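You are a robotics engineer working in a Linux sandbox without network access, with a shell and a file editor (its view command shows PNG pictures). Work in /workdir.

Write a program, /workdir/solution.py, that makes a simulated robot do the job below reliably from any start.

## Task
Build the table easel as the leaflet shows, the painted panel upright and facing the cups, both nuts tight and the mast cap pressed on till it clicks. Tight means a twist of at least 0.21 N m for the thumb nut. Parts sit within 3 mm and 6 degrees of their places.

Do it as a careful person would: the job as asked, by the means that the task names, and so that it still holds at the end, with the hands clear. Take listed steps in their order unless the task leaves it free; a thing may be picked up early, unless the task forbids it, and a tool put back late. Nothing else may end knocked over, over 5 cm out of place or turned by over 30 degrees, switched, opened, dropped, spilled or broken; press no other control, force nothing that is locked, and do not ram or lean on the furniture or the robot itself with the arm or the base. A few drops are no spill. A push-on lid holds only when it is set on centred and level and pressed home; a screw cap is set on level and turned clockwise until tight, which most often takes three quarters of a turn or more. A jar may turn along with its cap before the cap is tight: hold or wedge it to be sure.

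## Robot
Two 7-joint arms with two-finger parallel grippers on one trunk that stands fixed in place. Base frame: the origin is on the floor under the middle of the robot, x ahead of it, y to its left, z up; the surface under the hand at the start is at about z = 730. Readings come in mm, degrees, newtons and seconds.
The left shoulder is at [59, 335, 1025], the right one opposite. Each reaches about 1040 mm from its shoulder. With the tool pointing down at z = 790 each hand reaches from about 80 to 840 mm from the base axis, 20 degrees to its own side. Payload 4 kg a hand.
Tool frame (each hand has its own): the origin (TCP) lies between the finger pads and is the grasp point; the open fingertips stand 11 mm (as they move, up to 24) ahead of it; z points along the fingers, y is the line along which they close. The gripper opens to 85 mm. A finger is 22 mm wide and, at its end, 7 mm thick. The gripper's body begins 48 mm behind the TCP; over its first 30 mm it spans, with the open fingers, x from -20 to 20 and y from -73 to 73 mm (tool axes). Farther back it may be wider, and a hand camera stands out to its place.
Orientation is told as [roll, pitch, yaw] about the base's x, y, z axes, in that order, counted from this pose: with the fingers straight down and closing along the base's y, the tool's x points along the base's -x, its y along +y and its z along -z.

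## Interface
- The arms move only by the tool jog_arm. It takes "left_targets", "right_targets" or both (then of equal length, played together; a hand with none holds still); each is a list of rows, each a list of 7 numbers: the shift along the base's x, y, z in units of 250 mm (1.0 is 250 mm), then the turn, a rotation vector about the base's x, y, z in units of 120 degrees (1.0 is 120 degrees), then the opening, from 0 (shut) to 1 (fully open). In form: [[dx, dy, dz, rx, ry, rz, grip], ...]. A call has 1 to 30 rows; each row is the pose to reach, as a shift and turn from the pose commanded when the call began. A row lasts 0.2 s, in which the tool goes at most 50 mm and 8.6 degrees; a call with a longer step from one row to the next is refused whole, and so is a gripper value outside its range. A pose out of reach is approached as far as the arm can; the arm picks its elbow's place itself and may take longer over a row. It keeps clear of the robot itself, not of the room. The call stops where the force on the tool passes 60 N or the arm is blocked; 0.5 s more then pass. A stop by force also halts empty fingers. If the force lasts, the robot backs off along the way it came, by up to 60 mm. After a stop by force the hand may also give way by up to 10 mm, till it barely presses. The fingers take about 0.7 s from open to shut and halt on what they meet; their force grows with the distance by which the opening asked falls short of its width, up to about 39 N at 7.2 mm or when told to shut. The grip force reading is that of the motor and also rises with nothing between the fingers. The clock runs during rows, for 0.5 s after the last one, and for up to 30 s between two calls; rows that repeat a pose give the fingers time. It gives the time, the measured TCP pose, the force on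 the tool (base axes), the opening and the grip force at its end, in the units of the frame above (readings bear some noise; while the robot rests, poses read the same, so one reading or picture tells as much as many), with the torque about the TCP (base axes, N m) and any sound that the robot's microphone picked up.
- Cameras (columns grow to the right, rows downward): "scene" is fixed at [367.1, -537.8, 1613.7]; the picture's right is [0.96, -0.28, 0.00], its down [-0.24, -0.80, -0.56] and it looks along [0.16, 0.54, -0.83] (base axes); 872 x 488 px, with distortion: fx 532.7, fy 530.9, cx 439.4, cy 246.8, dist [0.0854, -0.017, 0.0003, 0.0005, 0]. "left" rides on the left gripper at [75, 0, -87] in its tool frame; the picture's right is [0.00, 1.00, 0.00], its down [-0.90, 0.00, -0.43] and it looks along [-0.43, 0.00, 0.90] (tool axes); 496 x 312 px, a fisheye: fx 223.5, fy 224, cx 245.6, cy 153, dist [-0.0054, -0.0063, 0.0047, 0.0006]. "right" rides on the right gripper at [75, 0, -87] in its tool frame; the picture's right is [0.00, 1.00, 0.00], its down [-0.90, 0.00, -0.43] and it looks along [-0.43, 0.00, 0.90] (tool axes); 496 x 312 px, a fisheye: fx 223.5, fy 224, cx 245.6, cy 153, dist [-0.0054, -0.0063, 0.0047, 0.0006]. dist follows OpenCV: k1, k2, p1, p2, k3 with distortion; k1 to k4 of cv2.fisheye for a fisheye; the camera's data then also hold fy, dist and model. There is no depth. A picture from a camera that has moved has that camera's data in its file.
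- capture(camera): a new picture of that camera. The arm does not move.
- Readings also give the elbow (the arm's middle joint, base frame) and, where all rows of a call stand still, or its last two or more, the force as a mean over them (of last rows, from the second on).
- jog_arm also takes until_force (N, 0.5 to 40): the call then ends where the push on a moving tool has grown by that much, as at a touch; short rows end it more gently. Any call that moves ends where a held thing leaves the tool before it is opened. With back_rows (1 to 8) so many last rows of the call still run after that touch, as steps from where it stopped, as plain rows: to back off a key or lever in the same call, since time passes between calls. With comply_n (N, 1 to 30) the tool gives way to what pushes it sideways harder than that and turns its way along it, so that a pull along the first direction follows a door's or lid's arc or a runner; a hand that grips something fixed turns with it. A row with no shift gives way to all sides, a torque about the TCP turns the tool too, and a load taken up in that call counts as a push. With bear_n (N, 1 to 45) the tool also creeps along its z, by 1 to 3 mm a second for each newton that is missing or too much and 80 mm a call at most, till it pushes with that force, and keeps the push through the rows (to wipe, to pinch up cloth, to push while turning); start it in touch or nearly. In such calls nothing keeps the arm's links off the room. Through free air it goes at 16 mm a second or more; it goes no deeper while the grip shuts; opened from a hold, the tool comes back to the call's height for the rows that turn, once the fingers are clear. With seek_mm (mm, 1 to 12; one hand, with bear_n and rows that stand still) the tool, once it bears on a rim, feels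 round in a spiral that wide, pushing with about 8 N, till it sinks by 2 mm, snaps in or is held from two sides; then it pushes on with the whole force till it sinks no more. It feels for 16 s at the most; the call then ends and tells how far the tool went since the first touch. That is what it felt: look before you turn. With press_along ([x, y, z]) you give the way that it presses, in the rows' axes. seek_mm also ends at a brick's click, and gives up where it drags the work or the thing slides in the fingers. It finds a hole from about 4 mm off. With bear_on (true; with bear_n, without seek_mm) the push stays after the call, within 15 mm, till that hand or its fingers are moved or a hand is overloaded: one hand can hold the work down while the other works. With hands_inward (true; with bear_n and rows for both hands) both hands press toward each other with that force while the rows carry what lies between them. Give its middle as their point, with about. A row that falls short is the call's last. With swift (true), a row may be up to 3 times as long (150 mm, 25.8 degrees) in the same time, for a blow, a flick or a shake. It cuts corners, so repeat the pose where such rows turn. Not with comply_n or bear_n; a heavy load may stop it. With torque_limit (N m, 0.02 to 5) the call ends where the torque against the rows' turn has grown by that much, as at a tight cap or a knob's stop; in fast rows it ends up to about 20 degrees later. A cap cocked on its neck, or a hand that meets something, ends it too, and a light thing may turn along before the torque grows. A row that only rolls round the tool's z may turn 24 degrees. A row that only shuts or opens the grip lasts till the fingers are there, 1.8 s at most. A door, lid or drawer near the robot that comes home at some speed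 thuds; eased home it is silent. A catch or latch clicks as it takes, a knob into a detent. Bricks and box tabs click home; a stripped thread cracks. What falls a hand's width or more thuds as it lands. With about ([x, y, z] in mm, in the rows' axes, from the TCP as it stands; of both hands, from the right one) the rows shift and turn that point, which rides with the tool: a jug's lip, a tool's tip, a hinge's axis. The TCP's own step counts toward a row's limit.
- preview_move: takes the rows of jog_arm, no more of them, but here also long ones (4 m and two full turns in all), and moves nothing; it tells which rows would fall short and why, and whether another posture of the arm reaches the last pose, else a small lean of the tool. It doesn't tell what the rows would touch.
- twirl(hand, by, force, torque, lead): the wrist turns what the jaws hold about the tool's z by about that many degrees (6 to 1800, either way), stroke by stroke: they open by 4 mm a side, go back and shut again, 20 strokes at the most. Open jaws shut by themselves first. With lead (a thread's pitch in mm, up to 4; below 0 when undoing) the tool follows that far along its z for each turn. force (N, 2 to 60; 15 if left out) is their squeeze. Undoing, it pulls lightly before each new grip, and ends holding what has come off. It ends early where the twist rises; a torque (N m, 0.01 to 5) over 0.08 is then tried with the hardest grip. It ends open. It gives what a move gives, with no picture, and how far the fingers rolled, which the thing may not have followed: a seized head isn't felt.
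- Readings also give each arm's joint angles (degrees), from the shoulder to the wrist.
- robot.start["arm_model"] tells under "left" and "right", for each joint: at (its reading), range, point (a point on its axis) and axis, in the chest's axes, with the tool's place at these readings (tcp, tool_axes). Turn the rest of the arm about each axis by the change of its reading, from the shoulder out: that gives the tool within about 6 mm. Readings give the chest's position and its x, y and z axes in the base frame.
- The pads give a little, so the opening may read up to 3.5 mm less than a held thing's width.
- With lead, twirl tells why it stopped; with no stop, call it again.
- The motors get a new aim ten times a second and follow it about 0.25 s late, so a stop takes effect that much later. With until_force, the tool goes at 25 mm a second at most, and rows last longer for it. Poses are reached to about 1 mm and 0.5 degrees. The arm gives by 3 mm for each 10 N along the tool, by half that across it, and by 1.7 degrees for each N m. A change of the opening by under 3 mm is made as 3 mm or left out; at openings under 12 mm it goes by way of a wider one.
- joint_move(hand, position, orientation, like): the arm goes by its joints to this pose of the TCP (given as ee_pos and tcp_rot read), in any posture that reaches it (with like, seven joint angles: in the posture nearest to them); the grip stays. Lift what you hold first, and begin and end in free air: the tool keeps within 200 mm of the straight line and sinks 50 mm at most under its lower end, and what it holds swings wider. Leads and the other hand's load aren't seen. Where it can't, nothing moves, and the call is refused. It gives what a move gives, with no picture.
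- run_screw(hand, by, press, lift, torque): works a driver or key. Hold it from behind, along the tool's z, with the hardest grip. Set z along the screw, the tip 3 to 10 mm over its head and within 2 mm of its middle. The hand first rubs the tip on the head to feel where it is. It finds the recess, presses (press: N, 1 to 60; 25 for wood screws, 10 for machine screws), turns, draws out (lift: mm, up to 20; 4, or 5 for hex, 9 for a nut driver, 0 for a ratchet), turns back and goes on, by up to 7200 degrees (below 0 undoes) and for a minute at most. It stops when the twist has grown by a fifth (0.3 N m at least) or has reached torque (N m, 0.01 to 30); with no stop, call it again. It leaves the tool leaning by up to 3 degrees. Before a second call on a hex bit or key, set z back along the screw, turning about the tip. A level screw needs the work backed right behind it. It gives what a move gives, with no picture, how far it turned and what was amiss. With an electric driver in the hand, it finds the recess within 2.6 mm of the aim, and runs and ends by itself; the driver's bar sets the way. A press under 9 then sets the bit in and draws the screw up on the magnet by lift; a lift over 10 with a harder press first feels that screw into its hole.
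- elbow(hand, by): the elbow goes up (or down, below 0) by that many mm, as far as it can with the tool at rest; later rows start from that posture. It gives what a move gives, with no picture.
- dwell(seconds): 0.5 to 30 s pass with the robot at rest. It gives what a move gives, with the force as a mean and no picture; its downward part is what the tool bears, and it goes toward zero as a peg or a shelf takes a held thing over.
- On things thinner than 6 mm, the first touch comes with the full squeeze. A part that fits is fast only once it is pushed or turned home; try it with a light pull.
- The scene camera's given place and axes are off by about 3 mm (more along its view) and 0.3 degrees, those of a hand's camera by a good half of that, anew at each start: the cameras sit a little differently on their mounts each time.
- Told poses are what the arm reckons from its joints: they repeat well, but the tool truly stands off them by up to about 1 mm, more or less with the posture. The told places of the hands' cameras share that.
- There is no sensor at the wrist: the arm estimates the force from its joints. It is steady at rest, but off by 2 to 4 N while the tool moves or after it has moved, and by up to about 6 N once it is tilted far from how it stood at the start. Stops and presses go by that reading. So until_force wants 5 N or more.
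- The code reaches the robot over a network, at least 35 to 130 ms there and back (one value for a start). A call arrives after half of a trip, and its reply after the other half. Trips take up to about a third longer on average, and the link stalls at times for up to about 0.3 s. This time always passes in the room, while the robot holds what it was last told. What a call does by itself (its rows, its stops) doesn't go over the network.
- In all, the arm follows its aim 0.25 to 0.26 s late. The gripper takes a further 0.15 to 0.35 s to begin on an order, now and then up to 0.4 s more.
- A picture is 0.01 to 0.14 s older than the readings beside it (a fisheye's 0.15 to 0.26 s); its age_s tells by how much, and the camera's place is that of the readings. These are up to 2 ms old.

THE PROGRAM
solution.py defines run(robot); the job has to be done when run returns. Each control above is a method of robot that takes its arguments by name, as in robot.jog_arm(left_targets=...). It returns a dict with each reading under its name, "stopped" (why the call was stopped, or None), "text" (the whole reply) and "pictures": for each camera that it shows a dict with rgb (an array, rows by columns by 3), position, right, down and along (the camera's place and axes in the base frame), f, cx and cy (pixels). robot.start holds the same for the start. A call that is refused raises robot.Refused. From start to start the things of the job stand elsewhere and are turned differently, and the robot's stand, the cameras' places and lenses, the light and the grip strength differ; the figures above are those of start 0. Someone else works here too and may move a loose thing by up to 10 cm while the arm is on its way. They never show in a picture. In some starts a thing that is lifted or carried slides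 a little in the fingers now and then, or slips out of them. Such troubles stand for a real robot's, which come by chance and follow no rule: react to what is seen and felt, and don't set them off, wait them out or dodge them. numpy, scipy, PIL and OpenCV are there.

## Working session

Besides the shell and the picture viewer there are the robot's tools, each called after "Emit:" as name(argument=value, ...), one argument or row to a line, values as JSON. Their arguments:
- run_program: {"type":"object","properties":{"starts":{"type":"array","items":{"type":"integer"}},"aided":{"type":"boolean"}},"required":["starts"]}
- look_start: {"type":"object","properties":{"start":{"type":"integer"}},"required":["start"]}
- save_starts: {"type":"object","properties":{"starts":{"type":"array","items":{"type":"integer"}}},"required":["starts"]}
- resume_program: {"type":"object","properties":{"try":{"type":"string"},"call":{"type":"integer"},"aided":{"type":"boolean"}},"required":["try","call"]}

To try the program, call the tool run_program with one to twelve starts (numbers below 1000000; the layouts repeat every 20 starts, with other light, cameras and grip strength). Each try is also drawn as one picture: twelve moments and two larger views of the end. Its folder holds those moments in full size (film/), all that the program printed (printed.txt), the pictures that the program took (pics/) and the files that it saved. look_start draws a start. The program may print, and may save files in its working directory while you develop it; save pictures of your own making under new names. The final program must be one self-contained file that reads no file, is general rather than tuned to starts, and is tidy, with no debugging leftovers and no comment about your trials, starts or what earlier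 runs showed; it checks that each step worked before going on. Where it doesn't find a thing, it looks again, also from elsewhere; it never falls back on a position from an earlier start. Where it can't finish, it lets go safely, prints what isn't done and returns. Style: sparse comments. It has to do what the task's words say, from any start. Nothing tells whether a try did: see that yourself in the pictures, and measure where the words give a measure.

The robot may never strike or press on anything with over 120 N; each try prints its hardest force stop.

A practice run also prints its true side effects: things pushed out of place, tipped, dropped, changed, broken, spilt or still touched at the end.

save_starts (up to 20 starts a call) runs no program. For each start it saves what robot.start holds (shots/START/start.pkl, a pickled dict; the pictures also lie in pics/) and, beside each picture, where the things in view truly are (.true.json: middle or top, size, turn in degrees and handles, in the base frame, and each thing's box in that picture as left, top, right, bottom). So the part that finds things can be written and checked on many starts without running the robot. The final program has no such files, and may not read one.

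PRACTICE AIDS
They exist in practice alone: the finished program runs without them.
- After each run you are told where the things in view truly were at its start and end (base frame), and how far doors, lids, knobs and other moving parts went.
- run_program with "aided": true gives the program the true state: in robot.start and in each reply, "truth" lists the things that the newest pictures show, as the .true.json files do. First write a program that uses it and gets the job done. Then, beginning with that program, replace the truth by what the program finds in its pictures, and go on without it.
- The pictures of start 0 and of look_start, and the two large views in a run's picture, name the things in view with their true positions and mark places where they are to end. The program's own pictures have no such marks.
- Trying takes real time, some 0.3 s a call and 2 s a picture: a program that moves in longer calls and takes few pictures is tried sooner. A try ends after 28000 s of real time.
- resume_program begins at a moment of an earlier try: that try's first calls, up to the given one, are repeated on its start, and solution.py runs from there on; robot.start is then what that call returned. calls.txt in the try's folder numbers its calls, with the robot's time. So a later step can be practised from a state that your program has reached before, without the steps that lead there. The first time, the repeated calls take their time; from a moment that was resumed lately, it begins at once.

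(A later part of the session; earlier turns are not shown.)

```bash
cd /workdir && cat src/i_job.py
```

```text
# ---------------------------------------------------------------- building

# The leaflet's steps: a part, and on which side of the easel it goes.
STEPS = [(kind, side) for kind, sides in (
    ('upright', SIDES), ('peg', SIDES), ('ledge', [0]), ('rail', [0]), ('washer', SIDES), ('nut', SIDES), ('mast', [0]),
    ('peg', [0]), ('panel', [0]), ('clamp', [0]), ('cap', [0]), ('cup', SIDES)) for side in sides]
SEARCH = [np.zeros(3)] + [n * r for r, k in ((.7, 4), (1.4, 6), (2.2, 9)) for n in circle(k)[np.argsort(np.arange(k) % 3, kind='stable')]]
PECKS = (0, .6, -.6, 1.2, -1.2, .3, -.3, .9, -.9, 1.7, -1.7)
# The thread's pitch, the height of a tight nut on its post, and more turning than it takes to get there.
PITCH, SEAT, RUN = 1.2, 172., 2900.
TWIST = .25
# How far the parts that take a peg give way under a push.
GIVE = {'upright': 2., 'rail': 9.}
# Sharp-edged fits go in corner first: the corner, the tilt, where it starts beside its place and how far past that it is drawn.
CORNERS = {
    'ledge': ((-10.5, 0, 0), (0, -15, 0), (-2, 2.5, 0), (2, 0, 0)),
    'mast': ((-4.2, 7.7, -21), (-10, -14, 0), (2, -2.5, 0), (-2.5, 1.2, 0)),
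    'clamp': ((-7.5, 11.5, 0), (-8, -10, 0), (-1.5, 1.5, 0), (2.5, -1.2, 0)),
    'cup': ((-19, 0, 4), (0, -8, 0), (2.2, 0, 0), (-.4, 0, 0)),
}
# How deep that corner is when the tilted part rests on the rim.
DIPS = {'ledge': 5.4, 'mast': 1.8, 'clamp': 2.3}


class Misfit(Exception):
    """A part does not go in, or its place is not to be seen."""


class Reversed(Exception):
    """A cup turns out to lie the other way round."""


class Site:
    """Where a part first meets its place (entry), where it is let go (handed), where it ends, and what guides it.

    Over the last `lead` mm before its entry it is already between other parts.
    """

    def __init__(self, kind, entry, final, guides, lead=0., rest=0.):
        self.kind, self.entry, self.final, self.guides, self.lead = kind, entry, final, guides, lead
        self.way = unit(final[:3, 3] - entry[:3, 3])
        self.handed = shifted(final, -self.way * rest)
        self.corner, self.tilt, self.aside, self.past = np.array(CORNERS.get(kind, np.zeros((4, 3)))) @ entry[:3, :3].T
        self.track = [self.before(lead + (12 if rest else 22)), self.before(3), self.before(-16 if kind == 'ledge' else -4), self.handed]
        if kind == 'panel':
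            self.track.insert(0, shifted(self.track[0], entry[:3, 0] * -45))

    def before(self, distance, aside=0.):
        # The ledge keeps what tilt its play allows, which spares the arm's reach.
        tilts = ((-100, -85, -18, -10, -6, -3.5), (0, .07, .07, .25, .45, 1)) if self.kind == 'ledge' else ((-3.5, -2), (0, 1))
        T = turned(self.entry, self.tilt * np.interp(distance, *tilts), self.entry[:3, 3] + self.corner)
        return shifted(T, aside - self.way * distance)

    def depth(self, T):
        """How far a part's leading corner has gone in."""
        return self.way @ (place(T, self.corner @ self.entry[:3, :3]) - self.entry[:3, 3] - self.corner)

    def short(self, thing):
        """How far a held part still has to go."""
        return self.way @ (self.handed[:3, 3] - thing.T[:3, 3])

    def meets(self, thing):
        """Whether a part is in line with its place, and close to it or in it."""
        return norm(cross(thing.T[:3, 3] - self.entry[:3, 3], self.way)) < 12 and self.depth(thing.T) > -self.lead - 30


class Builder(Rig):
    def site(self, kind, side):
        def on(thing, at, depth, R=LEVEL, **more):
            final = thing.T @ pose(at, R)
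            return Site(kind, final @ pose(Z * depth), final, [thing], **more)

        def across(height):
            a, b = (place(post.T, Z * height) for post in posts)
            return pose((a + b) / 2, swing(Y, (b - a) * [1, 1, 0]))

        posts = [self.fitted.get(('upright', s)) for s in SIDES]
        post, ledge, rail, mast = (self.fitted.get(key) for key in (('upright', side), ('ledge', 0), ('rail', 0), ('mast', 0)))
        if kind == 'upright':
            return on(self.base, (0, side * POST, 0), 20)
        if kind == 'peg':
            return on(post, (-10, 0, 32), -30, LYING) if side else on(rail, (13, 0, 13.2), -30, LYING.T, rest=14)
        if kind == 'ledge':
            return Site(kind, across(146), across(35.5), posts, 38)
        if kind == 'rail':
            return Site(kind, across(184), across(146), posts)
        if kind in ('washer', 'nut'):
            return Site(kind, *[pose(place(post.T, Z * z)) for z in (184, 171 if kind == 'washer' else 179)], [post])
        if kind == 'mast':
            return on(rail, (0, 0, 22), 21)
        if kind == 'panel':
            return on(ledge, (-21.5, 0, 10), 10, lead=10)
        if kind == 'clamp':
            return on(mast, (0, 0, 28), 28, lead=9)
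        if kind == 'cap':
            return on(mast, (0, 0, 56), 9)
        # A cup's bottom has play; only its wall, which begins higher up, fits closely.
        return on(self.base, (-80, side * 36, -8), 4, lead=4)

    def loose(self, kind):
        return [t for t in self.things if t.kind == kind and t not in self.fitted.values()]

    # ------------------------------------------------------------ keeping track

    def follow_easel(self, views, guides=()):
        """Brings the easel, and then the parts that are to guide the next one, in line with the pictures. False if it is not there."""
        parts = [self.base, *self.fitted.values()]
        poses, level = [part.T for part in parts], shifted(self.base.T, Z * (MAT + 26 - self.base.T[2, 3]))
        update(self.base, views, self.things, doubt((.7, .7, .3), (.01, .01, .2)), doubt((4., 4., .3), (.01, .01, 2.)), level, parts[1:])
        if not self.shown(parts, views[-1:]):
            for part, T in zip(parts, poses):
                part.T = T
            return False
        for thing in guides:
            R, step = thing.T[:3, :3], next((k for k, t in self.fitted.items() if t is thing), None)
            if thing.kind == 'upright':
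                foot = R @ (-Z * 10 - thing.shape.middle)
                update(thing, views, self.things, doubt((.4, .4, .15), (.3, .3, 1.), R, foot),
                       doubt((.6, .6, .15), (1.2, 1.2, 1.5), R, foot), self.site(*step).final)
            elif thing.kind == 'mast':
                foot = R @ (-Z * 10 - thing.shape.middle)
                update(thing, views, self.things, doubt((.6, .6, .25), (.6, .8, .6), R, foot),
                       doubt((1., 1., .3), (1., 1.2, 1.2), R, foot), self.site(*step).final)
            elif thing.kind == 'peg':
                update(thing, views, self.things, doubt((.4, .4, 1.), .5, R), doubt((.4, .4, 8.), 2., R),
                       self.site(*step).final, jumps=[thing.T @ pose(Z * -d) for d in (5, 10, 15)])
            elif thing.kind == 'panel':
                self.follow_lean(thing, views, self.things)
            elif step:
                update(thing, views, self.things, doubt((.8, .8, .25), (.25, .25, .4)), doubt((2.5, 2.5, .4), (.7, .7, 1.)))
        return True

    def shown(self, things, views):
        """False if the pictures should show the things well and do not."""
        shown = due = 0
        for thing in things:
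            fit, others = Thing(thing.kind, thing.T), [t for t in self.things if t is not thing]
            refine(fit, views, others, (3, 2, 1.5), doubt(.7, .5))
            shown, due = support(fit, views, others) + (shown, due)
        log('   shown', things[0].kind, round(shown), round(due)) if shown < .5 * due else None  # dev
        return shown > .44 * due - 15

    def review(self):
        """Looks the easel over from two sides, and finds it again if it has been moved."""
        parts, views = [self.base, *self.fitted.values()], []
        for _ in range(2):
            views += filter(None, [self.vantage(place(self.base.T, [-30, 0, 60]), 300, views)])
        if views and not self.follow_easel(views, parts[1:]):
            others = [t for t in self.things if t not in parts]
            x, y, _ = self.base.middle
            found = landmark(Chart(views, (x - 260, x + 260), (y - 300, y + 300), others, 5.), 'base', others, np.arange(-60, 61, 3.))
            change = found.T @ inv(self.base.T) if found else np.eye(4)
            for part in parts:
                part.T = squared(change @ part.T)
            self.follow_easel(views, parts[1:])
        self.note('review', views, parts)  # dev
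        return views

    def follow_lean(self, panel, views, others):
        """Measures how the panel leans on its foot, and where it stands if the pictures show its face."""
        foot, (normal, across, _) = panel.T[:3, 3], panel.T[:3, :3].T
        facing = abs(unit(views[-1].T[:3, 3] - panel.middle) @ normal) > .45
        near, far = (doubt((d, d * (1 + 2 * facing), .4), (.3, lean, .7), panel.T[:3, :3], foot - panel.middle)
                     for d, lean in ((.7, 1.), (1.5, 5.)))
        jumps = [turned(righted(panel.T), across * a) for a in (-5, -2.5, 0, 2.5, 5)]
        update(panel, views, others, near, far, jumps=jumps + [shifted(panel.T, across * 4 * s) for s in SIDES if facing])

    def face(self, panel):
        """Measures the easel with a picture of the panel's painted side, and gives that picture."""
        side = unit(-panel.T[:3, 0] - Y * .25 * sum(arm.side for arm in self.arms if arm.thing))
        view = self.vantage(panel.middle - Z * 30, 290, side=side)
        return view if view and self.follow_easel([view], [self.fitted['ledge', 0]]) else None

    def watch(self, arm):
        """The hand that holds the panel sees only its edge, so the other one looks how it hangs."""
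        panel, R = arm.thing, arm.at[:3, :3]
        view = self.face(panel)
        if view:
            pinch = place(arm.at, Z * 15)
            near, far = (doubt((d, 1., d), (.3, turn, .3), R, pinch - panel.middle) for d, turn in ((1.5, 1.), (4., 7.)))
            was = panel.T  # dev
            for _ in range(3):
                jumps = [turned(panel.T, R[:, 1] * a, pinch) for a in (-16, -8, -4, 4, 8, 16)]
                moved = update(panel, [view], self.things, near, far, jumps=jumps)
                slide = offset(inv(arm.at) @ panel.T, arm.hold, place(inv(panel.T), pinch)) * [1, 0, 1, 0, 1, 0]
                if not moved and abs(slide[4]) < 1 and abs(R[2] @ slide[:3]) < 1.8:
                    break
                arm.hold = arm.seat = nudged(arm.hold, slide, Z * 15)
                panel.T = arm.at @ arm.hold
            self.note('watch', [view], [panel, self.fitted['ledge', 0]], offset(panel.T, was, panel.shape.middle).round(1))  # dev
        self.park(self.other(arm))

    def follow_load(self, arm, view, slide=3., jolted=False):
        """Measures how the part sits in the fingers. A jolt is likely to have turned it there."""
        thing, R = arm.thing, arm.at[:3, :3]
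        pinch = place(arm.at, Z * (tip(arm.plan.grip.width) - 6))
        # The hand's own camera cannot tell how a peg or a washer tilts.
        tilt = 1. if thing.kind in ('peg', 'washer') else 7.
        near = doubt((.5, .2, .5), (.3, 3. if jolted else .6, .3), R, pinch - thing.middle)
        far = doubt((slide, .2, slide), (.4, tilt, .5), R, pinch - thing.middle)
        jumps = [turned(thing.T, R[:, 1] * a, pinch) for a in (-18, -8, 8, 18) if tilt > 1]
        jumps += [shifted(thing.T, R @ n[[0, 2, 1]]) for n in (*circle(4) * 5, *circle(8) * 9) if slide > 1]
        old, hold = arm.glimpse

        def credible(T):
            stayed, moved = (resemblance(thing.kind, old, old.tool @ hold, view, P) for P in (arm.at @ hold, T))
            log('   slip? %.2f %.2f' % (stayed, moved), offset(T, arm.at @ hold, thing.shape.middle).round(1))  # dev
            return stayed < max(.25, moved - .12) and thing.kind not in ('washer', 'panel')

        slipped = update(thing, [view], self.things, near, far, arm.at @ arm.seat, jumps=jumps, credible=credible)
        arm.hold = inv(arm.at) @ thing.T
        arm.glimpse = view, arm.hold
        if slipped or jolted:
            arm.seat = arm.hold

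    # ------------------------------------------------------------ taking and letting go

    def confirm(self, thing, view):
        """Makes sure that a thing is still there, and measures its place once more."""
        seen, others = Thing(thing.kind, thing.T), [t for t in self.things if t is not thing]
        tilt = .3 if levelled(thing, others) else 2.
        if thing.kind == 'panel':
            self.follow_lean(seen, [view], others)
        else:
            update(seen, [view], others, doubt((1., 1., .4), (tilt, tilt, 1.5)), doubt((4., 4., .4), (tilt, tilt, 6.)))
        if support(seen, [view], others)[1] > 40 and merit(seen, [view], others) < .33:
            self.note('not there', [view], [thing])  # dev
            raise Astray
        was = thing.T  # dev
        thing.T = seen.T
        self.note('take', [view], [thing], offset(thing.T, was, thing.shape.middle).round(1))  # dev

    def seize(self, thing, way):
        arm, grip = way.arm, way.grip
        self.use(arm)
        arm.grip = way.gapes[0]
        tool = thing.T @ way.taken
        self.reach(arm, backed(tool), [tool, lifted(arm, thing, tool)])
        self.confirm(thing, self.look(arm))
        if thing.kind == 'panel':
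            thing.T = righted(thing.T, .2)
        tool = thing.T @ way.taken
        self.move(arm, backed(tool, 22))
        # A washer that lies flat offers so little edge that the fingertips have to brush the ground.
        sink = 1.6 * (thing.kind == 'washer' and thing.T[2, 3] < ground(thing.middle, self.things, .1) + 2)
        if self.push(arm, shifted(tool, -Z * sink)) and gap(arm.at, tool)[0] > 2.5:
            log('   blocked', gap(arm.at, tool), arm.force)  # dev
            self.move(arm, backed(tool))
            raise Astray
        before = offset(arm.at, tool, np.zeros(3))[:3]  # dev
        self.jaws(arm, max(grip.width - 4, 0) if thing.kind == 'cup' else 0)
        log('   grip', arm.opening, round(grip.width, 1), offset(arm.at, tool, np.zeros(3)), before)  # dev
        if not max(grip.width - 4, arm.grip + 1.5) < arm.opening < grip.width + 2.5:
            self.jaws(arm, way.gapes[0])
            self.move(arm, backed(tool))
            raise Astray
        # The fingers centre a part and square it up, but leave it as it was along the pads.
        miss = offset(inv(tool) @ arm.at, np.eye(4), np.zeros(3)) * [1, 0, 1, 0, 1, 0]
        arm.thing, arm.plan, arm.hold = thing, way, inv(way.given @ pose(miss[:3], rot(miss[3:])))
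        arm.seat, arm.source, arm.glimpse = arm.hold, arm.at @ arm.hold, (self.look(arm), arm.hold)
        if thing.kind == 'cup': log('   open %.2f' % openness(thing, self.views[-2:]))  # dev
        if thing.kind == 'cup' and openness(thing, self.views[-2:]) < -.4:
            self.escape(arm)
            thing.T = upended(thing)
            raise Reversed

    def take(self, thing, way):
        arm = way.arm
        self.seize(thing, way)
< truncated lines 272-765 >
...y @ (site.final[:3, 3] - self.fitted['peg', side].T[:3, 3])

    def reseat(self, side):
        """Pushes a peg back in with a corner of the shut fingers, which also fits under the ledge."""
        peg, corners = self.fitted['peg', side], np.array(list(itertools.product((-11, 11), (-8.5, 8.5), [tip(3)])))

        def tool(R):
            site = self.site('peg', side)
            ahead = corners @ R.T @ site.way
            corner = corners[ahead > ahead.max() - 1].mean(0)
            return pose(place(site.final, -Z * 13.4) - Z * 4.5 - R @ corner, R), site.way

        room, options, run_up = self.room(None, peg), [], max(14, self.proud(side) + 6)
        for arm, a, b in itertools.product(self.arms, range(-60, 61, 15), (-70, -63, -56) if side else (0, 180)):
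            R = self.base.T[:3, :3] @ (rot(Z * a) @ rot(Y * b) @ rot(Z * 180) if side else rot(X * a) @ rot(Z * b)) @ DOWN
            options.append((strain(arm, tool(R)[0]) + abs(a) / 15 + 4 * (peg.middle[1] * arm.side < -60), arm, R))
        for cost, arm, R in sorted(options, key=lambda option: option[0]):
            touch, way = tool(R)
            ready = shifted(touch, -way * run_up)
            if cost < np.inf and room.admits(hand_balls(3), chain([backed(ready), ready, shifted(touch, way * 2)], 5), 1.5):
                self.use(arm)
                self.jaws(arm, 3)
                if self.travel(arm, backed(ready), [ready, shifted(touch, way * 8)]):
                    break
        else:
            log('   no reseat')  # dev
            return
        view, guide = self.look(arm), self.site('peg', side).guides[0]
        if self.follow_easel([view], [guide]):
            touch, way = tool(R)
            ready = shifted(touch, -way * run_up)
            self.move(arm, ready)
            self.push(arm, shifted(touch, way * GIVE[guide.kind]), 8, 2)
            peg.T = self.site('peg', side).final
            log('   reseat', arm.name, R[:, 2].round(2), bool(self.reply['stopped']), offset(arm.at, touch, np.zeros(3))[:3], arm.force)  # dev
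            self.feel(arm, ready, 15)
            self.jog({arm: between(arm.aim, withdrawn(arm, arm.aim))})
            self.note('reseated', [view, self.look(arm)], [peg])  # dev

    def overhead(self, point, lean, yaws):
        """The arms, the nearer first, with tool axes that lean so far toward the shoulder over a point."""
        for arm in sorted(self.arms, key=lambda a: norm(a.shoulder - point)):
            inward = unit((arm.shoulder - point) * [1, 1, 0])
            axes = [rot(cross(Z, inward) * lean) @ swing(-X, inward) @ rot(Z * yaw) @ DOWN for yaw in yaws]
            if arm.stretch(pose(point + Z * 20, axes[0])) < REACH:
                yield from ((arm, R) for R in axes)

    def press(self, cap):
        """Presses the cap home with the fingertips."""
        top = place(cap.T, Z * sum(cap.shape.dome))
        for arm, R in itertools.chain(*(self.overhead(top + Z * 15, lean, (0, 180)) for lean in range(0, 36, 7))):
            tool = pose(top - R[:, 2] * tip(3), R)
            self.use(arm)
            if self.travel(arm, shifted(tool, Z * 30), [tool]):
                break
        else:
            raise Failed('the cap is out of reach')
        self.jaws(arm, 3)
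        for force in (15, 28, 40):
            self.move(arm, shifted(tool, Z * 10))
            self.feel(arm, shifted(tool, -Z * 20), force, 2.5)
            log('   pressed', arm.at[2, 3] - tool[2, 3], arm.force)  # dev
            if 'snap' in self.heard:
                break
        self.move(arm, arm.within_reach(shifted(tool, Z * 40)))
        self.note('pressed', [self.look(arm)], [cap])  # dev
        if 'snap' not in self.heard:
            self.faults.append('the cap has not clicked')
        return True

    def true_up(self, panel):
        """Checks how the panel stands under the clamp, and corrects it."""
        for tries_left in (2, 1, 0):
            view = self.face(panel)
            if view:
                self.follow_lean(panel, [view], self.things)
            final = self.site('panel', 0).final
            miss = panel.middle - place(final, panel.shape.middle)
            self.note('faced', [view] * bool(view), [panel, self.fitted['ledge', 0]], miss)  # dev
            if norm(miss[:2] * [1, 1.3]) < 2.5 or not tries_left or not self.nudge(panel, final[:3, 1] @ miss):
                break
        if norm(miss[:2]) > 3:
            self.faults.append('the panel stands askew')

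    def nudge(self, panel, aside):
        """Pinches the clamped panel, which stands so far aside, and leads it to its place. Tells whether it could."""
        final, room = self.site('panel', 0).final, self.room(None, panel)
        options = [(strain(arm, final @ grip.T) + grip.cost, arm, grip) for arm in self.arms for grip in grips('panel')]
        for cost, arm, grip in sorted(options, key=lambda option: option[0]):
            tool = final @ grip.T
            if cost < np.inf and room.admits(hand_balls(22), [backed(tool, d) for d in range(0, 60, 10)], 4):
                self.use(arm)
                arm.grip = 22
                if self.travel(arm, backed(tool), [tool]):
                    break
        else:
            return False
        self.follow_easel([self.look(arm)])
        final = self.site('panel', 0).final
        tool = shifted(final, final[:3, 1] * aside) @ grip.T
        self.move(arm, backed(tool, 22))
        if not self.push(arm, tool) or gap(arm.at, tool)[0] < 2.5:
            self.jaws(arm, 0)
            # Held quite plumb, it would tip the mast back.
            final = turned(final, final[:3, 1] * -1)
            self.move(arm, final @ grip.T, touching=True)
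            log('   nudged', arm.name, arm.opening, arm.force, arm.moment)  # dev
            self.jaws(arm, 22)
            panel.T = final
        self.jog({arm: between(arm.aim, withdrawn(arm, arm.aim))})
        return True

    # ------------------------------------------------------------ the nuts

    def stroke(self, arm, q, tool, nut, degrees):
        """The poses of a turn about the nut's axis, as far as the arm can follow them, and the last posture."""
        upright = angle(tool[:3, 2], -Z) < 1
        axis, about = (-tool[:3, 2], tool[:3, 3]) if upright else (Z, nut.middle)
        n = int(np.ceil(abs(degrees) / (23 if upright else 8)))
        poses = [shifted(turned(tool, axis * a, about), Z * PITCH * a / 360) for a in np.arange(1, n + 1) * -degrees / n]
        room, balls = self.room(arm, nut), hand_balls(38)
        postures = arm.follow(q, list(itertools.takewhile(lambda T: arm.stretch(T) < REACH - 2 and room.admits(balls, [T]), poses)))
        postures = list(itertools.takewhile(lambda p: arm.slack(p) > min(7, arm.slack(q) - .5), postures))
        return poses[:len(postures)], postures[-1] if postures else q

    def turn(self, arm, nut, degrees, torque=.3):
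        """Turns the held nut clockwise. Tells how far it went and whether it stopped at the torque."""
        poses = self.stroke(arm, arm.q, arm.aim, nut, degrees)[0]
        if not poses:
            return 0., False
        steps = [arm.aim] + poses
        before = arm.moment  # dev
        stopped = self.jog({arm: poses}, True, torque_limit=torque)
        k = min(range(len(steps)), key=lambda i: gap(steps[i], arm.at)[1])
        went = k * gap(*steps[:2])[1]
        log('   turn %.0f of %.0f' % (went, len(poses) * gap(*steps[:2])[1]), bool(stopped), before, arm.moment, arm.force, arm.at[:3, 3], arm.opening)  # dev
        return went, bool(stopped)

    def wrench(self, nut):
        """The arm, its first pose and the length of the longest strokes with which it can turn a nut."""
        for lean, sweep in ((0, 300), (0, 200), (7, 160), (7, 120), (14, 120), (14, 90), (21, 90), (21, 60), (28, 60)):
            for arm, R in self.overhead(nut.middle, lean, (0, 180) if lean else range(0, 360, 20)):
                tool = turned(pose(place(nut.T, Z * 8.5) - R[:, 2] * (tip(27) - 4), R), Z * sweep / 2, nut.middle)
                q = arm.route(arm.q, arm.aim, backed(tool, 25), hand_balls(38), self.room(arm, nut), [tool])[1]
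                if q is not None and len(self.stroke(arm, q, tool, nut, sweep)[0]) * (8 if lean else 23) >= sweep:
                    log('   wrench', arm.name, lean, sweep)  # dev
                    return arm, tool, sweep
        raise Failed('a nut is out of reach')

    def tighten(self, nut, post):
        """Runs a nut down stroke by stroke, and goes on till the hardest grip turns it no farther."""
        self.use(min(self.arms, key=lambda a: norm(a.shoulder - nut.middle)))
        arm, first, sweep = self.wrench(nut)
        self.use(arm)
        arm.grip, total, stops = 38, 0., 0
        self.reach(arm, backed(first, 25))
        self.push(arm, first)
        for _ in range(70):
            self.jaws(arm, 0)
            went, stopped = self.turn(arm, nut, sweep)
            total, stops = total + went, stops + 1 if stopped and went < 100 else 0
            sink = min(PITCH * went / 360, nut.T[2, 3] - post.T[2, 3] - SEAT)
            nut.T, first = shifted(nut.T, -Z * sink), shifted(first, -Z * sink)
            self.jaws(arm, 38)
            back = self.stroke(arm, arm.q, arm.aim, nut, -went)[0]
            self.jog({arm: [shifted(T, Z * (first[2, 3] - T[2, 3])) for T in back] + [first]})
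            if total > RUN or stops > 1 and total > RUN / 2:
                break
        nut.T = shifted(nut.T, Z * (post.T[2, 3] + SEAT - nut.T[2, 3]))
        if not self.snug(arm, nut, sweep):
            self.faults.append('a nut was not felt to be tight')
        self.jog({arm: between(arm.aim, withdrawn(arm, arm.aim))})
        self.note('tight', [self.look(arm)], [nut], total)  # dev
        return True

    def snug(self, arm, nut, sweep):
        """Gives a nut its last twist. Tells whether that was felt."""
        if angle(arm.aim[:3, 2], -Z) < 1:
            self.jog({arm: self.stroke(arm, arm.q, arm.aim, nut, sweep / 2)[0] or [arm.aim]})
            for _ in range(4):
                reply = self.robot.twirl(hand=arm.name, by=120, force=60, torque=TWIST)
                self.read(reply)
                arm.aim = arm.at
                log('   twirl', [l for l in reply['text'].split('\n') if l.startswith(('fingers', 'strokes', 'stopped'))])  # dev
                if 'twist' in (reply['stopped'] or ''):
                    self.jaws(arm, 38)
                    return True
            self.jaws(arm, 38)
            return False
        first, felt = arm.aim, 0
        for _ in range(8):
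            self.jaws(arm, 0)
            went, stopped = self.turn(arm, nut, min(sweep, 64), TWIST)
            self.jaws(arm, 38)
            self.jog({arm: self.stroke(arm, arm.q, arm.aim, nut, -went)[0] + [first]})
            felt += stopped
            if felt > 2:
                return True
        return False

    def draw_near(self):
        """Draws a base that stands at the end of the arms' reach a little closer, by its two recesses."""
        base, way = self.base, -self.base.T[:3, 0]
        if all(min(arm.stretch(pose(place(base.T, [0, s * POST, 200]), DOWN)) for arm in self.arms) < REACH for s in SIDES):
            return
        room, hull = Room([t for t in self.things if t not in (self.mat, base)]), place(base.T, base.shape.hull + Z * 9)
        shift = max(itertools.takewhile(lambda d: not d or not room.touches(hull + way * d, np.full(len(hull), 8.)), range(0, 41, 5)))
        hook = pose((-80, 0, tip(65) - 5), DOWN)
        arm = min(self.arms, key=lambda a: a.stretch(base.T @ hook))
        self.use(arm)
        arm.grip = 65
        if shift > 10 and self.travel(arm, backed(base.T @ hook), [base.T @ hook]):
            self.follow_easel([self.look(arm)])
            tool = base.T @ hook
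            self.move(arm, backed(tool, 15))
            if not self.push(arm, tool):
                self.feel(arm, shifted(tool, way * (shift + 9)), 20)
                base.T = shifted(base.T, way * max(way @ (arm.at[:3, 3] - tool[:3, 3]) - 9, 0))
                self.move(arm, shifted(arm.aim, -way * 5))
            self.move(arm, backed(arm.aim))
            self.review()

    def prepare(self):
        """Fetches the parts that would be hard to reach behind the finished easel."""
        for thing in list(self.things):
            x, y, _ = place(inv(self.base.T), thing.middle)
            if thing.kind in KIT and x > 40 and abs(y) < 190:
                with contextlib.suppress(Failed):
                    self.persist(self.restage, lambda: thing)

    def build(self):
        self.survey()
        for thing in self.things:
            thing.views = self.views
        self.note('survey', self.views[2:], [])  # dev
        self.views = []
        self.prepare()
        self.draw_near()
        for step in STEPS:
            if step[0] in SKIP or step in SKIP: continue  # dev
            self.fit(step)
            self.views = []
            for side in SIDES if step[0] == 'cap' else ():
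                self.spare(self.reseat, side)
        self.spare(self.true_up, self.fitted['panel', 0])
        views = self.review()
        for thing in self.fitted.values():
            if not self.shown([thing], views) and not self.present(thing, views[-1]):
                self.faults.append(f'the {thing.kind} is not seen in its place')
            elif thing.kind == 'cup' and openness(thing, views) < -.4:
                self.faults.append('a cup stands upside down')
            if thing.kind == 'cup': log('   open %.2f' % openness(thing, views))  # dev

    def leave(self):
        """Puts down what is still held and takes the hands away."""
        for arm in self.arms if self.mat else ():
            for action in (self.put_back, self.escape):
                with contextlib.suppress(Failed, Astray, self.robot.Refused):
                    if arm.thing:
                        action(arm)
            with contextlib.suppress(Failed, self.robot.Refused):
                self.park(arm)


def describe(way, start, final):  # dev
    def one(T): return '(z%s x%s s%.0f)' % (T[:3, 2].round(1), T[:3, 0].round(1), way.arm.stretch(T))  # dev
    return ' '.join([way.arm.name, 'w%g' % way.grip.width, str(way.grip.spot), 'c%.1f' % way.grip.cost, one(start @ way.taken), one(final @ way.given), str(np.round(way.gapes))])  # dev
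# dev
# dev
SKIP = ()  # dev
def run(robot):
    exec(open('/workdir/trial.py').read(), globals(), dict(robot=robot))  # dev
    builder = Builder(robot)
    try:
        builder.build()
    except Exception as reason:
        log('EXC', __import__('traceback').format_exc())  # dev
        left = dict.fromkeys(kind for kind, side in STEPS if (kind, side) not in builder.fitted)
        builder.faults.append(f'{reason}; still to fit: {", ".join(left) or "nothing"}')
    builder.leave()
    log('END', builder.reply['t'], builder.faults)  # dev
    for fault in builder.faults:
        print('Not done:', fault)
```

```bash
cd /workdir && sed -n 268,530p src/i_job.py
```

```text
    def take(self, thing, way):
        arm = way.arm
        self.seize(thing, way)
        if thing.kind == 'panel':
            self.move(arm, freed(thing, arm.aim))
        self.jog({arm: between(arm.aim, lifted(arm, thing, arm.aim), 6 if thing.kind == 'panel' else 16)})

    def let_go(self, arm, site=None):
        thing, arm.thing = arm.thing, None
        thing.views = []
        self.jaws(arm, arm.plan.gapes[1])
        if site and site.kind == 'peg':
            self.shove(arm, thing, site)
        self.jog({arm: between(arm.aim, withdrawn(arm, arm.aim))})

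    def escape(self, arm):
        """Opens the hand and backs it out into free air."""
        room = self.room(arm)
        arm.thing.fallen, arm.thing = True, None
        self.jaws(arm, arm.plan.gapes[1])
        out = -arm.aim[:3, 2]
        ways = [out, unit(out + Z), Z, unit(Z - X), -X]
        way = next((w for w in ways if room.admits(self.balls(arm), [shifted(arm.aim, w * d) for d in (15, 30, 50)], -1)), out)
        self.feel(arm, arm.within_reach(shifted(arm.aim, way * 50), REACH, 262), 15, 8)

    def set_down(self, arm, final):
        thing = arm.thing
        self.reach(arm, shifted(final, Z * 35) @ inv(arm.hold), [final @ inv(arm.hold)])
        view = self.look(arm)
        self.follow_load(arm, view)
        self.note('stage', [view], [thing])  # dev
        self.bring(arm, shifted(final, Z * 8))
        self.push(arm, shifted(final, -Z * .5) @ inv(arm.hold), 6, 2)
        thing.T = final
        self.let_go(arm)

    def put_back(self, arm):
        """Sets the held part down where it came from or, failing that, on the open mat."""
        thing, arm.plan.gapes = arm.thing, [arm.plan.gapes[0]] * 2
        foot = np.r_[place(arm.source, thing.shape.middle)[:2], place(arm.source, thing.shape.hull)[:, 2].min()]
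        spots = [foot] + [np.r_[place(T, thing.shape.middle)[:2], MAT] for T in self.stages(thing)[:5] if thing.kind != 'panel']
        for final in (shifted(arm.source, spot - foot) for spot in spots):
            with contextlib.suppress(Blocked):
                self.set_down(arm, final)
            if not arm.thing:
                thing.fallen |= thing.kind in ROUND
                return
        raise Blocked(f'the {thing.kind} could not be set down')

    def clutter(self, thing):
        return Solids.join(t.shape.bulk.moved(t.T) for t in self.things if t not in (thing, self.mat))

    def stages(self, thing):
        """Poses on free spots of the mat in which a part may be easier to take, the likelier ones first."""
        spots = place(self.mat.T, grid((-135, 136), (-390, 391), 15, 0.).reshape(-1, 3))
        spots, solids = spots[place(inv(self.base.T), spots)[:, 0] < 0], self.clutter(thing)
        free = np.minimum(solids.distance(spots + Z * 5).min(1), solids.distance(spots + Z * 100).min(1) - 40)
        spots, free = spots[free > 25], free[free > 25]
        spots = spots[np.argsort(np.abs(spots[:, 1]) / 4 + np.abs(spots[:, 0] - 480) / 3 - np.minimum(free, 70) * 3)]
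        rests = [usual_rest(thing.kind)]
        if thing.T[2, :3] @ rests[0][2] < .6:
            rests += [LYING] if thing.kind in ROUND else [rot((X if thing.kind == 'clamp' else Y) * s * 90) for s in SIDES]
        hull, options = spread(thing.shape.hull, 60), []
        for (n, rest), yaw in itertools.product(enumerate(rests), (0, 90, 180, 270)):
            R, chosen = rot(Z * yaw) @ rest, []
            for spot in spots if yaw == 0 or thing.kind not in ROUND or n else ():
                if len(chosen) < 5 and all(norm(spot - p) > 80 for p in chosen):
                    T = pose(spot - R @ thing.shape.middle * [1, 1, 0] - Z * (thing.shape.hull @ R[2]).min(), R)
                    if solids.distance(place(T, hull)).min() > 8:
                        options.append((3 * n + len(chosen), T))
                        chosen.append(spot)
        return [T for _, T in sorted(options, key=lambda option: option[0])]

    def restage(self, thing, track=None):
        """Puts a part down elsewhere, or another way up, so that it can be taken for its place."""
        if thing.kind == 'panel':
            raise Failed('there is no way to take the panel')
        room = self.room(None, thing)
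        stages = [T for T in self.stages(thing) if T[2, :3] @ usual_rest(thing.kind)[2] < .9
                  or not track or plan(self.arms, room, Thing(thing.kind, T), track, 12)]
        # A tilted part that cannot be taken square is taken a little askew.
        up = max(np.vstack([thing.T[:3, :3].T, -thing.T[:3, :3].T]), key=lambda axis: axis[2])
        askew = Thing(thing.kind, turned(thing.T, rotvec(swing(up, Z)) / 2, thing.middle))
        for like, final in itertools.product([thing, askew][:1 + (angle(up, Z) > 8)], stages):
            way = plan(self.arms, room, like, [shifted(final, Z * 35), final], 12)
            if way:
                way.taken = inv(thing.T) @ like.T @ way.taken
                log('restage', thing.kind, describe(way, thing.T, final))  # dev
                self.take(thing, way)
                self.set_down(way.arm, final)
                thing.fallen |= thing.kind == 'peg'
                self.inspect(thing, 1)
                return True
        self.budge(thing, stages)
        thing.fallen = True
        self.recover(thing)
        return True

    def slides(self, thing):
        """Low, straight ways on which a part gets out onto the open mat, as three shifts each, the best first."""
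        room, solids, hull, options = self.room(None, thing), self.clutter(thing), place(thing.T, spread(thing.shape.hull, 90)), []
        for length, way in itertools.product((30, 60, 100, 150, 210), [rot(Z * a) @ self.base.T[:3, 0] for a in range(0, 360, 30)]):
            shift = way * length + Z * (MAT - hull[:, 2].min())
            free = min(solids.distance(hull + shift).min(), solids.distance(hull + shift + Z * 100).min() - 35, 40)
            steps = np.arange(0, length + 1, 5)
            for rise in (3, 14, 30) if free > 15 and ground(hull + shift, [self.mat], .1).min() > MAT - 1 else ():
                if room.admits(np.c_[hull, np.zeros(len(hull))], [pose(Z * rise + way * d) for d in steps], np.minimum(steps / 15 - 2, 1.5)):
                    options.append((length / 10 + rise / 3 - free, [Z * rise, Z * rise + way * length, shift]))
                    break
        return [slide for _, slide in sorted(options, key=lambda option: option[0])]

    def budge(self, thing, stages):
        """Holds a part wherever the fingers fit. One in the open is turned over, one in a tight spot is slid out."""
        room, options = self.room(None, thing), pinches(thing)
        if options and (thing.kind in ROUND or self.clutter(thing).distance(place(thing.T, thing.shape.hull)).min() > 15):
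            for final in (shifted(T, Z * 5) for T in stages[:12]):
                way = plan(self.arms, room, thing, [shifted(final, Z * 35), final], 12, options)
                if way:
                    log('budge lift', thing.kind, describe(way, thing.T, final))  # dev
                    self.take(thing, way)
                    return self.set_down(way.arm, final)
        slides = self.slides(thing)
        found = plan_slide(self.arms, room, thing, slides, options) or plan_slide(self.arms, room, thing, slides, pinches(thing, 2.5))
        if not found:
            raise Failed(f'there is no way to take the {thing.kind}')
        way, path = found
        first = thing.T @ way.taken
        log('budge slide', thing.kind, describe(way, thing.T, thing.T), [T[:3, 3] - first[:3, 3] for T in path])  # dev
        self.seize(thing, way)
        for T in [way.arm.aim @ inv(first) @ T for T in path]:
            self.push(way.arm, T, 9)
        self.let_go(way.arm)

    # ------------------------------------------------------------ putting together

    def bring(self, arm, T, touching=False):
        self.move(arm, T @ inv(arm.hold), touching=touching)

    def sight(self, arm, step, views, jolted=False):
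        """Measures the held part and its place, with a new picture and the earlier ones that still hold."""
        views.append(self.look(arm))
        old, hold = self.site(*step), arm.hold  # dev
        self.follow_load(arm, views[-1], jolted=jolted)
        if not self.follow_easel(views, self.site(*step).guides):
            self.note('no easel', views[-1:], [self.base])  # dev
            raise Misfit
        site = self.site(*step)  # dev
        self.note('sight', views[-1:], [arm.thing] + site.guides, 'hold', offset(arm.hold, hold, np.zeros(3)).round(1), 'site', offset(site.entry, old.entry, np.zeros(3)).round(1))  # dev
        return self.site(*step)

    def approach(self, arm, step):
        """Carries the held part to just before its place, looking past it on the way."""
        site, views = self.site(*step), []
        tool, *then = site.track @ inv(arm.hold)
        past = shifted(tool, X * -55 if step[0] == 'ledge' else (tool[:3, 0] @ site.way * site.way - tool[:3, 0]) * 35)
        clear = self.room(arm).admits(self.balls(arm), [past] + between(past, tool, 10), 3)
        if step[0] in ('peg', 'panel') or not clear or arm.stretch(past) > REACH or not self.travel(arm, past, [tool, *then]):
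            self.reach(arm, tool, then)
        if step[0] == 'panel':
            self.watch(arm)
        site = self.sight(arm, step, views)
        if step[0] == 'panel':
            self.bring(arm, shifted(site.track[1], site.entry[:3, 0] * 2))
            site = self.sight(arm, step, views)
            self.push(arm, shifted(site.before(4), site.entry[:3, 0] * 2) @ inv(arm.hold))
            return site
        self.move(arm, site.track[0] @ inv(arm.hold), site.before(site.lead + 9) @ inv(arm.hold))
        site = self.sight(arm, step, views)
        if site.lead:
            self.feel(arm, site.before(4) @ inv(arm.hold))
        return site

    def insert(self, arm, step):
        """Brings the held part into its place. Where it catches, it is drawn back and tried a little to the side."""
        kind, site = step[0], self.approach(arm, step)
        for attempt, aside in enumerate(SEARCH[:5] if kind in (*CORNERS, 'peg') else SEARCH):
            aside = swing(Z, site.way) @ aside * (1.7 if kind in ('rail', 'washer') else 1)
            if kind == 'peg':
                self.bring(arm, site.before(3, 2 * aside))
                if all(self.probe(arm, site, depth, 2 * aside) for depth in (11, site.depth(site.handed) + 1)):
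                    return
            elif kind == 'cup':
                self.bring(arm, site.before(4, aside + site.aside))
                path = [site.before(-depth, aside + shift) @ inv(arm.hold) for depth, shift in ((2, site.aside), (2, site.past), (4.5, site.past))]
                self.jog({arm: chain([arm.aim, *path], 1.5, 1.5)}, True, until_force=8)
                log('   cup', bool(self.reply['stopped']), 'left %.1f' % site.short(arm.thing), arm.force)  # dev
                if site.short(arm.thing) < 1.5 or self.slide_home(arm, site, aside):
                    return
            elif kind in CORNERS:
                if self.angle_in(arm, step, aside) and self.slide_home(arm, self.site(*step), 0.):
                    return
            else:
                bias = site.entry[:3, 0] * -1.2 * (kind == 'panel')
                self.bring(arm, site.before(3, aside + bias))
                goal = site.before(-3.5, aside + bias) @ inv(arm.hold)
                stopped = self.feel(arm, goal, 7, 1.5)
                if stopped and site.depth(arm.thing.T) < -2:
                    stopped = self.feel(arm, goal, 7, 1.5)
                caught = stopped or site.depth(arm.thing.T) < 1.9
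                log('   caught %.1f' % site.depth(arm.thing.T), arm.force) if caught else None  # dev
                if (not caught or site.short(arm.thing) < 5.5) and self.slide_home(arm, site, aside):
                    return
            self.draw_out(arm, site)
            if kind == 'panel':
                self.retreat(arm, step)
                site = self.approach(arm, step)
            elif attempt % 3 == 1 or kind in (*CORNERS, 'peg', 'upright'):
                site = self.sight(arm, step, [], kind == 'upright')
        raise Misfit

    def slide_home(self, arm, site, aside):
        """Pushes a part on to its seat. Tells whether it is in far enough to be let go."""
        thing, length = arm.thing, site.depth(site.handed)
        for force in (7, 10, 11, 12):
            start = site.depth(thing.T)
            depths = np.r_[np.arange(start + 4, length - 2, 5), length - .5, length + 1]
            self.jog({arm: [site.before(-d, aside) @ inv(arm.hold) for d in depths]}, True, until_force=force)
            off = thing.T[:3, 3] - site.final[:3, 3] + site.way * site.short(thing)  # dev
            log('   home', bool(self.reply['stopped']), 'left %.1f' % site.short(thing), 'off', off.round(1), arm.force, arm.moment)  # dev
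            if site.short(thing) < (5.5 if thing.kind == 'cap' else 2.5):
                return True
            if site.depth(thing.T) < 5 or force > 7 and site.depth(thing.T) < start + 3.5:
                break
            # The force reading is unsteady, so a stop is tried again.
            self.jog({arm: [shifted(arm.aim, -site.way * 1.5)]}, True)
        # A part that only binds in the fingers sinks home by itself.
        return site.depth(thing.T) > (6.5 if thing.kind == 'panel' else min(6, .4 * length))

    def draw_out(self, arm, site):
        depth = max(site.depth(arm.thing.T), 0)
        clear = shifted(site.before(-2 * depth), -site.way * (2 * depth + 2))
        self.jog({arm: chain([arm.aim, clear @ inv(arm.hold), site.before(4) @ inv(arm.hold)], 5, 4)}, True)

    def retreat(self, arm, step):
        """Draws the held part back the way it came."""
        site = self.site(*step)
        for T in site.track[-3::-1]:
            if site.depth(T) < site.depth(arm.thing.T):
                self.feel(arm, T @ inv(arm.hold), 15, 5)

    def yielded(self, site, view, most):
        """How far a peg's hole has given way, by a picture."""
        guide = site.guides[0] if site.guides[0].kind == 'rail' else self.base
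        others = [t for t in self.things if t is not guide]
        fits = [Thing(guide.kind, shifted(guide.T, site.way * d)) for d in np.arange(-1, most + 2, 2)]
        for fit in fits:
            refine(fit, [view], others, (5, 3, 2, 1.5), doubt((1.5, 1.5, .4), (.5, 1.5, 1.), self.base.T[:3, :3], site.entry[:3, 3] - guide.middle))
        best = max(fits, key=lambda fit: np.dot(support(fit, [view], others), (1, -.3)))
        return site.way @ ((best.T @ inv(guide.T) @ site.entry)[:3, 3] - site.entry[:3, 3])

    def probe(self, arm, site, depth, aside):
        """Pushes a peg so far into its hole. The loose easel yields before much is felt, so a picture has to tell if it went."""
        for force in (6, 8, 9):
            before = arm.force  # dev
            stopped = self.feel(arm, site.before(-depth, aside) @ inv(arm.hold), force, 2)
            view = self.look(arm)
            given = self.yielded(site, view, min(depth, 14))
            self.note('probe', [view], [arm.thing, *site.guides], stopped, 'depth %.1f/%.1f yield %.1f' % (site.depth(arm.thing.T), depth, given), arm.force - before)  # dev
            if site.depth(arm.thing.T) - given > depth - (7 if site.guides[0].kind == 'rail' else 4):
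                return True
            if not stopped or given > 2:
                break
```

```bash
cd /workdir && sed -n 530,768p src/i_job.py
```

```text
                break
        return False

    def peck(self, arm, site, tilted):
        """Sets the tilted ledge down at other and other places along it, till both posts drop into its holes. Gives that shift."""
        top, centre, shift = site.depth(arm.thing.T), 0., site.aside
        for second in (False, True):
            for y in PECKS[second:]:
                depth, start, shift = site.depth(arm.thing.T) - 2.7, shift, site.aside + site.entry[:3, 1] * (centre + y - 2.5)
                self.jog({arm: [tilted(depth, start)] * 2 + [tilted(depth, shift)]}, True)
                self.feel(arm, tilted(top + 8, shift), 7, 1.5)
                top, sunk = min(top, site.depth(arm.thing.T)), site.depth(arm.thing.T) - top
                log('   peck %.1f %.1f sunk %.1f' % (centre + y, (arm.thing.T[:3, 3] - site.entry[:3, 3]) @ site.entry[:3, 1], sunk), arm.force, arm.moment)  # dev
                if sunk > 3.8:
                    return shift
                # One post is in and now leans along with the ledge.
                if sunk > 1.5 and not second:
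                    centre += y
                    break

    def angle_in(self, arm, step, aside):
        """Dips a corner past the rim, draws it against the walls and straightens the part. Tells whether it is in."""
        site, thing = self.site(*step), arm.thing

        def tool(depth, shift):
            return site.before(-depth, aside + shift) @ inv(arm.hold)

        def tilted(depth, shift):
            return shifted(tool(0, shift), site.way * depth)

        def creep(*poses, **options):
            return self.jog({arm: chain([arm.aim, *poses], 1.5, 2)}, True, **options)

        self.move(arm, tool(-4, site.aside))
        self.move(arm, tool(-2, site.aside))
        self.feel(arm, tilted(6, site.aside), 7 if thing.kind == 'ledge' else 5, .7)
        log('   landed', bool(self.reply['stopped']), '%.1f' % site.depth(thing.T), '%.1f' % site.depth(arm.aim @ arm.hold), arm.force, arm.moment)  # dev
        shift = self.peck(arm, site, tilted) if thing.kind == 'ledge' else site.aside
        if shift is None:
            return False
        past = site.past + site.entry[:3, 1] * (site.entry[:3, 1] @ shift) * (thing.kind == 'ledge')
        arm.hold = inv(arm.at) @ shifted(thing.T, site.way * (DIPS[thing.kind] - site.depth(thing.T)))
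        depth = DIPS[thing.kind] * .62
        creep(tilted(depth, shift), tilted(depth, past))
        log('   drawn %.1f' % site.depth(thing.T), arm.force, arm.moment)  # dev
        if thing.kind == 'ledge':
            creep(*[tool(d, past - site.past * k) for d, k in ((5, 0), (6, 0), (9, .3), (12, .7))], until_force=9)
        else:
            creep(shifted(tool(3.5, past), site.way * (depth - 3)), tool(7, past / 2), until_force=7)
        view = self.look(arm)
        self.follow_load(arm, view, .5 if thing.kind == 'ledge' else 3.)
        ends = [site.depth(shifted(thing.T, thing.T[:3, 1] * s * POST * (thing.kind == 'ledge'))) for s in SIDES]
        self.note('angled', [view], [thing], bool(self.reply['stopped']), np.array(ends), arm.force, arm.moment)  # dev
        if min(ends) > (7 if thing.kind == 'ledge' else 4):
            self.follow_easel([view])
            return True

    def examined(self, thing):
        doubtful = thing.fallen or thing.kind in ('nut', 'cap', 'cup') or not levelled(thing, self.things)
        if doubtful and not thing.checked and thing.kind != 'panel':
            self.inspect(thing, 1 if thing.T[2, 2] > .98 and not thing.fallen else 2)
        thing.checked = True
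        return thing

    def persist(self, action, choose):
        """Repeats an action till it tells that it is done, and finds the chosen part again if it goes astray."""
        for _ in range(8):
            thing = choose()
            try:
                self.unwind()
                if action(self.examined(thing)):
                    return
            except Astray:
                for arm in self.arms:
                    if arm.thing:
                        self.escape(arm)
                self.recover(thing)
            except (Blocked, Reversed):
                log('blocked')  # dev
                self.leave()
        raise Failed(f'the {thing.kind} could not be put in place')

    def spare(self, action, *arguments):
        """Carries out a finishing touch, whose failure does not end the job."""
        try:
            self.unwind()
            action(*arguments)
        except Blocked as reason:
            self.faults.append(str(reason))
            self.leave()

    def fit(self, step):
        def choose():
            if step in self.fitted:
                return self.fitted[step]
            if not self.loose(step[0]):
                missing = Thing(step[0], self.mat.T)
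                missing.fallen = True
                self.recover(missing)
            final = self.site(*step).final
            return min(self.loose(step[0]), key=lambda t: norm(t.middle - final[:3, 3]) - 100 * (t.T[:3, 2] @ final[:3, 2]))

        def attempt(thing):
            if step in self.fitted:
                return True
            if thing.kind == 'ledge':
                self.check_pegs()
            track = self.site(*step).track
            way = plan(self.arms, self.room(None, thing), thing, track)
            if not way:
                for arm in self.arms:
                    self.park(arm, np.abs(arm.q - arm.home).max() > .15)
                way = plan(self.arms, self.room(None, thing), thing, track, 120 if thing.kind == 'panel' else 40)
            if not way and thing.kind == 'washer':
                way = plan(self.arms, self.room(None, thing), thing, track, options=pinches(thing))
            if not way:
                self.restage(thing, track)
                return False
            log('plan', step, describe(way, thing.T, track[-1]))  # dev
            self.take(thing, way)
            self.heard = ''
            try:
                self.insert(way.arm, step)
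                self.engage(way.arm, step)
            except Astray:
                # A part that slips out at its very place may well stay there, if a little behind the hand.
                if not self.site(*step).meets(thing):
                    raise
                log('   slipped in place %.1f' % self.site(*step).depth(thing.T))  # dev
                thing.T = shifted(thing.T, -self.site(*step).way * 6)
            except Misfit:
                log('misfit')  # dev
                self.retreat(way.arm, step)
                self.put_back(way.arm)
                self.inspect(thing, 1)
                self.review()
                return False
            self.finish(way.arm, step)
            return step in self.fitted

        self.persist(attempt, choose)
        if step[0] == 'peg' and self.proud(step[1]) > 3:
            self.spare(self.reseat, step[1])
        if step[0] == 'nut':
            self.persist(lambda nut: self.tighten(nut, self.fitted['upright', step[1]]), choose)
            # The last twist turns the whole easel a little.
            with contextlib.suppress(Blocked):
                self.review()
        if step[0] == 'cap' and 'snap' not in self.heard:
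            self.persist(self.press, choose)

    def check_pegs(self):
        """Makes sure that the pegs which are to bear the ledge have stayed in."""
        pegs = [self.fitted['peg', side] for side in SIDES]
        view = self.vantage((pegs[0].middle + pegs[1].middle) / 2, 220, side=unit(Z - X) / 2)
        if view and self.follow_easel([view], pegs):
            self.note('pegs', [view], pegs)  # dev
            for side in SIDES:
                if not self.vouch(('peg', side), view):
                    self.fit(('peg', side))

    def engage(self, arm, step):
        """Starts a nut on its thread, or the cap on its pin, before it is let go."""
        if step[0] == 'nut':
            self.turn(arm, arm.thing, 90)
        if step[0] == 'cap' and 'snap' not in self.heard:
            self.feel(arm, shifted(arm.aim, -Z * 7), 10, 1.5)
            log('   pushed', self.site(*step).short(arm.thing), arm.force)  # dev

    def finish(self, arm, step):
        thing, kind = arm.thing, step[0]
        try:
            self.let_go(arm, self.site(*step))
        finally:
            thing.T = shifted(self.site(*step).final, -Z * 3 * (kind == 'washer'))
            self.fitted[step] = thing
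        view = self.look(arm)
        was = thing.T  # dev
        self.follow_easel([view], [thing])
        self.note('done', [view], [thing], offset(thing.T, was, thing.shape.middle).round(1))  # dev
        if self.vouch(step, view) and kind == 'cup':
            self.check_cup(step, [view])

    def check_cup(self, step, views):
        """A cup that stands on its head, or has stuck aslant on the rim, counts as loose again."""
        cup = self.fitted[step]
        if openness(cup, views) < .9:
            views += filter(None, [self.vantage(cup.middle, 170, side=unit(Z - X * .5))])
        log('   open %.2f' % openness(cup, views))  # dev
        if openness(cup, views) < 0 or step not in self.redone and gap(cup.T, self.site(*step).final)[0] > 2.2:
            log('   redo', gap(cup.T, self.site(*step).final))  # dev
            self.redone.add(step)
            del self.fitted[step]
            self.inspect(cup, 2)

    def vouch(self, step, view):
        """Whether a fitted part is in its place. If it is not, it is looked for and counts as loose again."""
        thing = self.fitted[step]
        if not self.present(thing, view):
            # A part that turns up nowhere else is merely hard to see.
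            with contextlib.suppress(Lost):
                due, thing.fallen = thing.T, True
                self.recover(thing)
                if norm(thing.middle - place(due, thing.shape.middle)) < 4:
                    thing.T = due
                else:
                    del self.fitted[step]
        return step in self.fitted

    def present(self, thing, view):
        """Whether a picture, or one of two more from elsewhere, shows a fitted part in its place."""
        views = [view]
        while merit(thing, views[-1:], self.things) < .25:
            view = len(views) < 3 and self.vantage(thing.middle, 120 + thing.shape.radius, views)
            if not view:
                return len(views) < 2
            views.append(view)
            self.follow_easel([view], [thing])
            self.note('again', [view], [thing])  # dev
        return True

    def shove(self, arm, peg, site):
        """Pushes a peg that has just been let go home with the shut fingers, and as much farther as the easel yields."""
        room, beyond = Room([peg]), GIVE[site.guides[0].kind]
        back = next(d for d in np.arange(0, 40, .5) if room.admits(hand_balls(3), [shifted(arm.aim, -site.way * d)], .5))
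        touch = shifted(arm.aim, -site.way * back)
        self.move(arm, shifted(touch, -site.way * 6))
        self.jaws(arm, 3)
        self.push(arm, shifted(touch, site.way * (site.way @ (site.final[:3, 3] - peg.T[:3, 3]) + beyond)), 8, 2)
        log('   shoved', back, bool(self.reply['stopped']), gap(touch, arm.at), arm.force)  # dev
        self.move(arm, shifted(arm.aim, -site.way * 10))

    def proud(self, side):
        """How far a fitted peg was last seen to stand out of its seat."""
        site = self.site('peg', side)
        return site.way @ (site.final[:3, 3] - self.fitted['peg', side].T[:3, 3])

    def reseat(self, side):
        """Pushes a peg back in with a corner of the shut fingers, which also fits under the ledge."""
```

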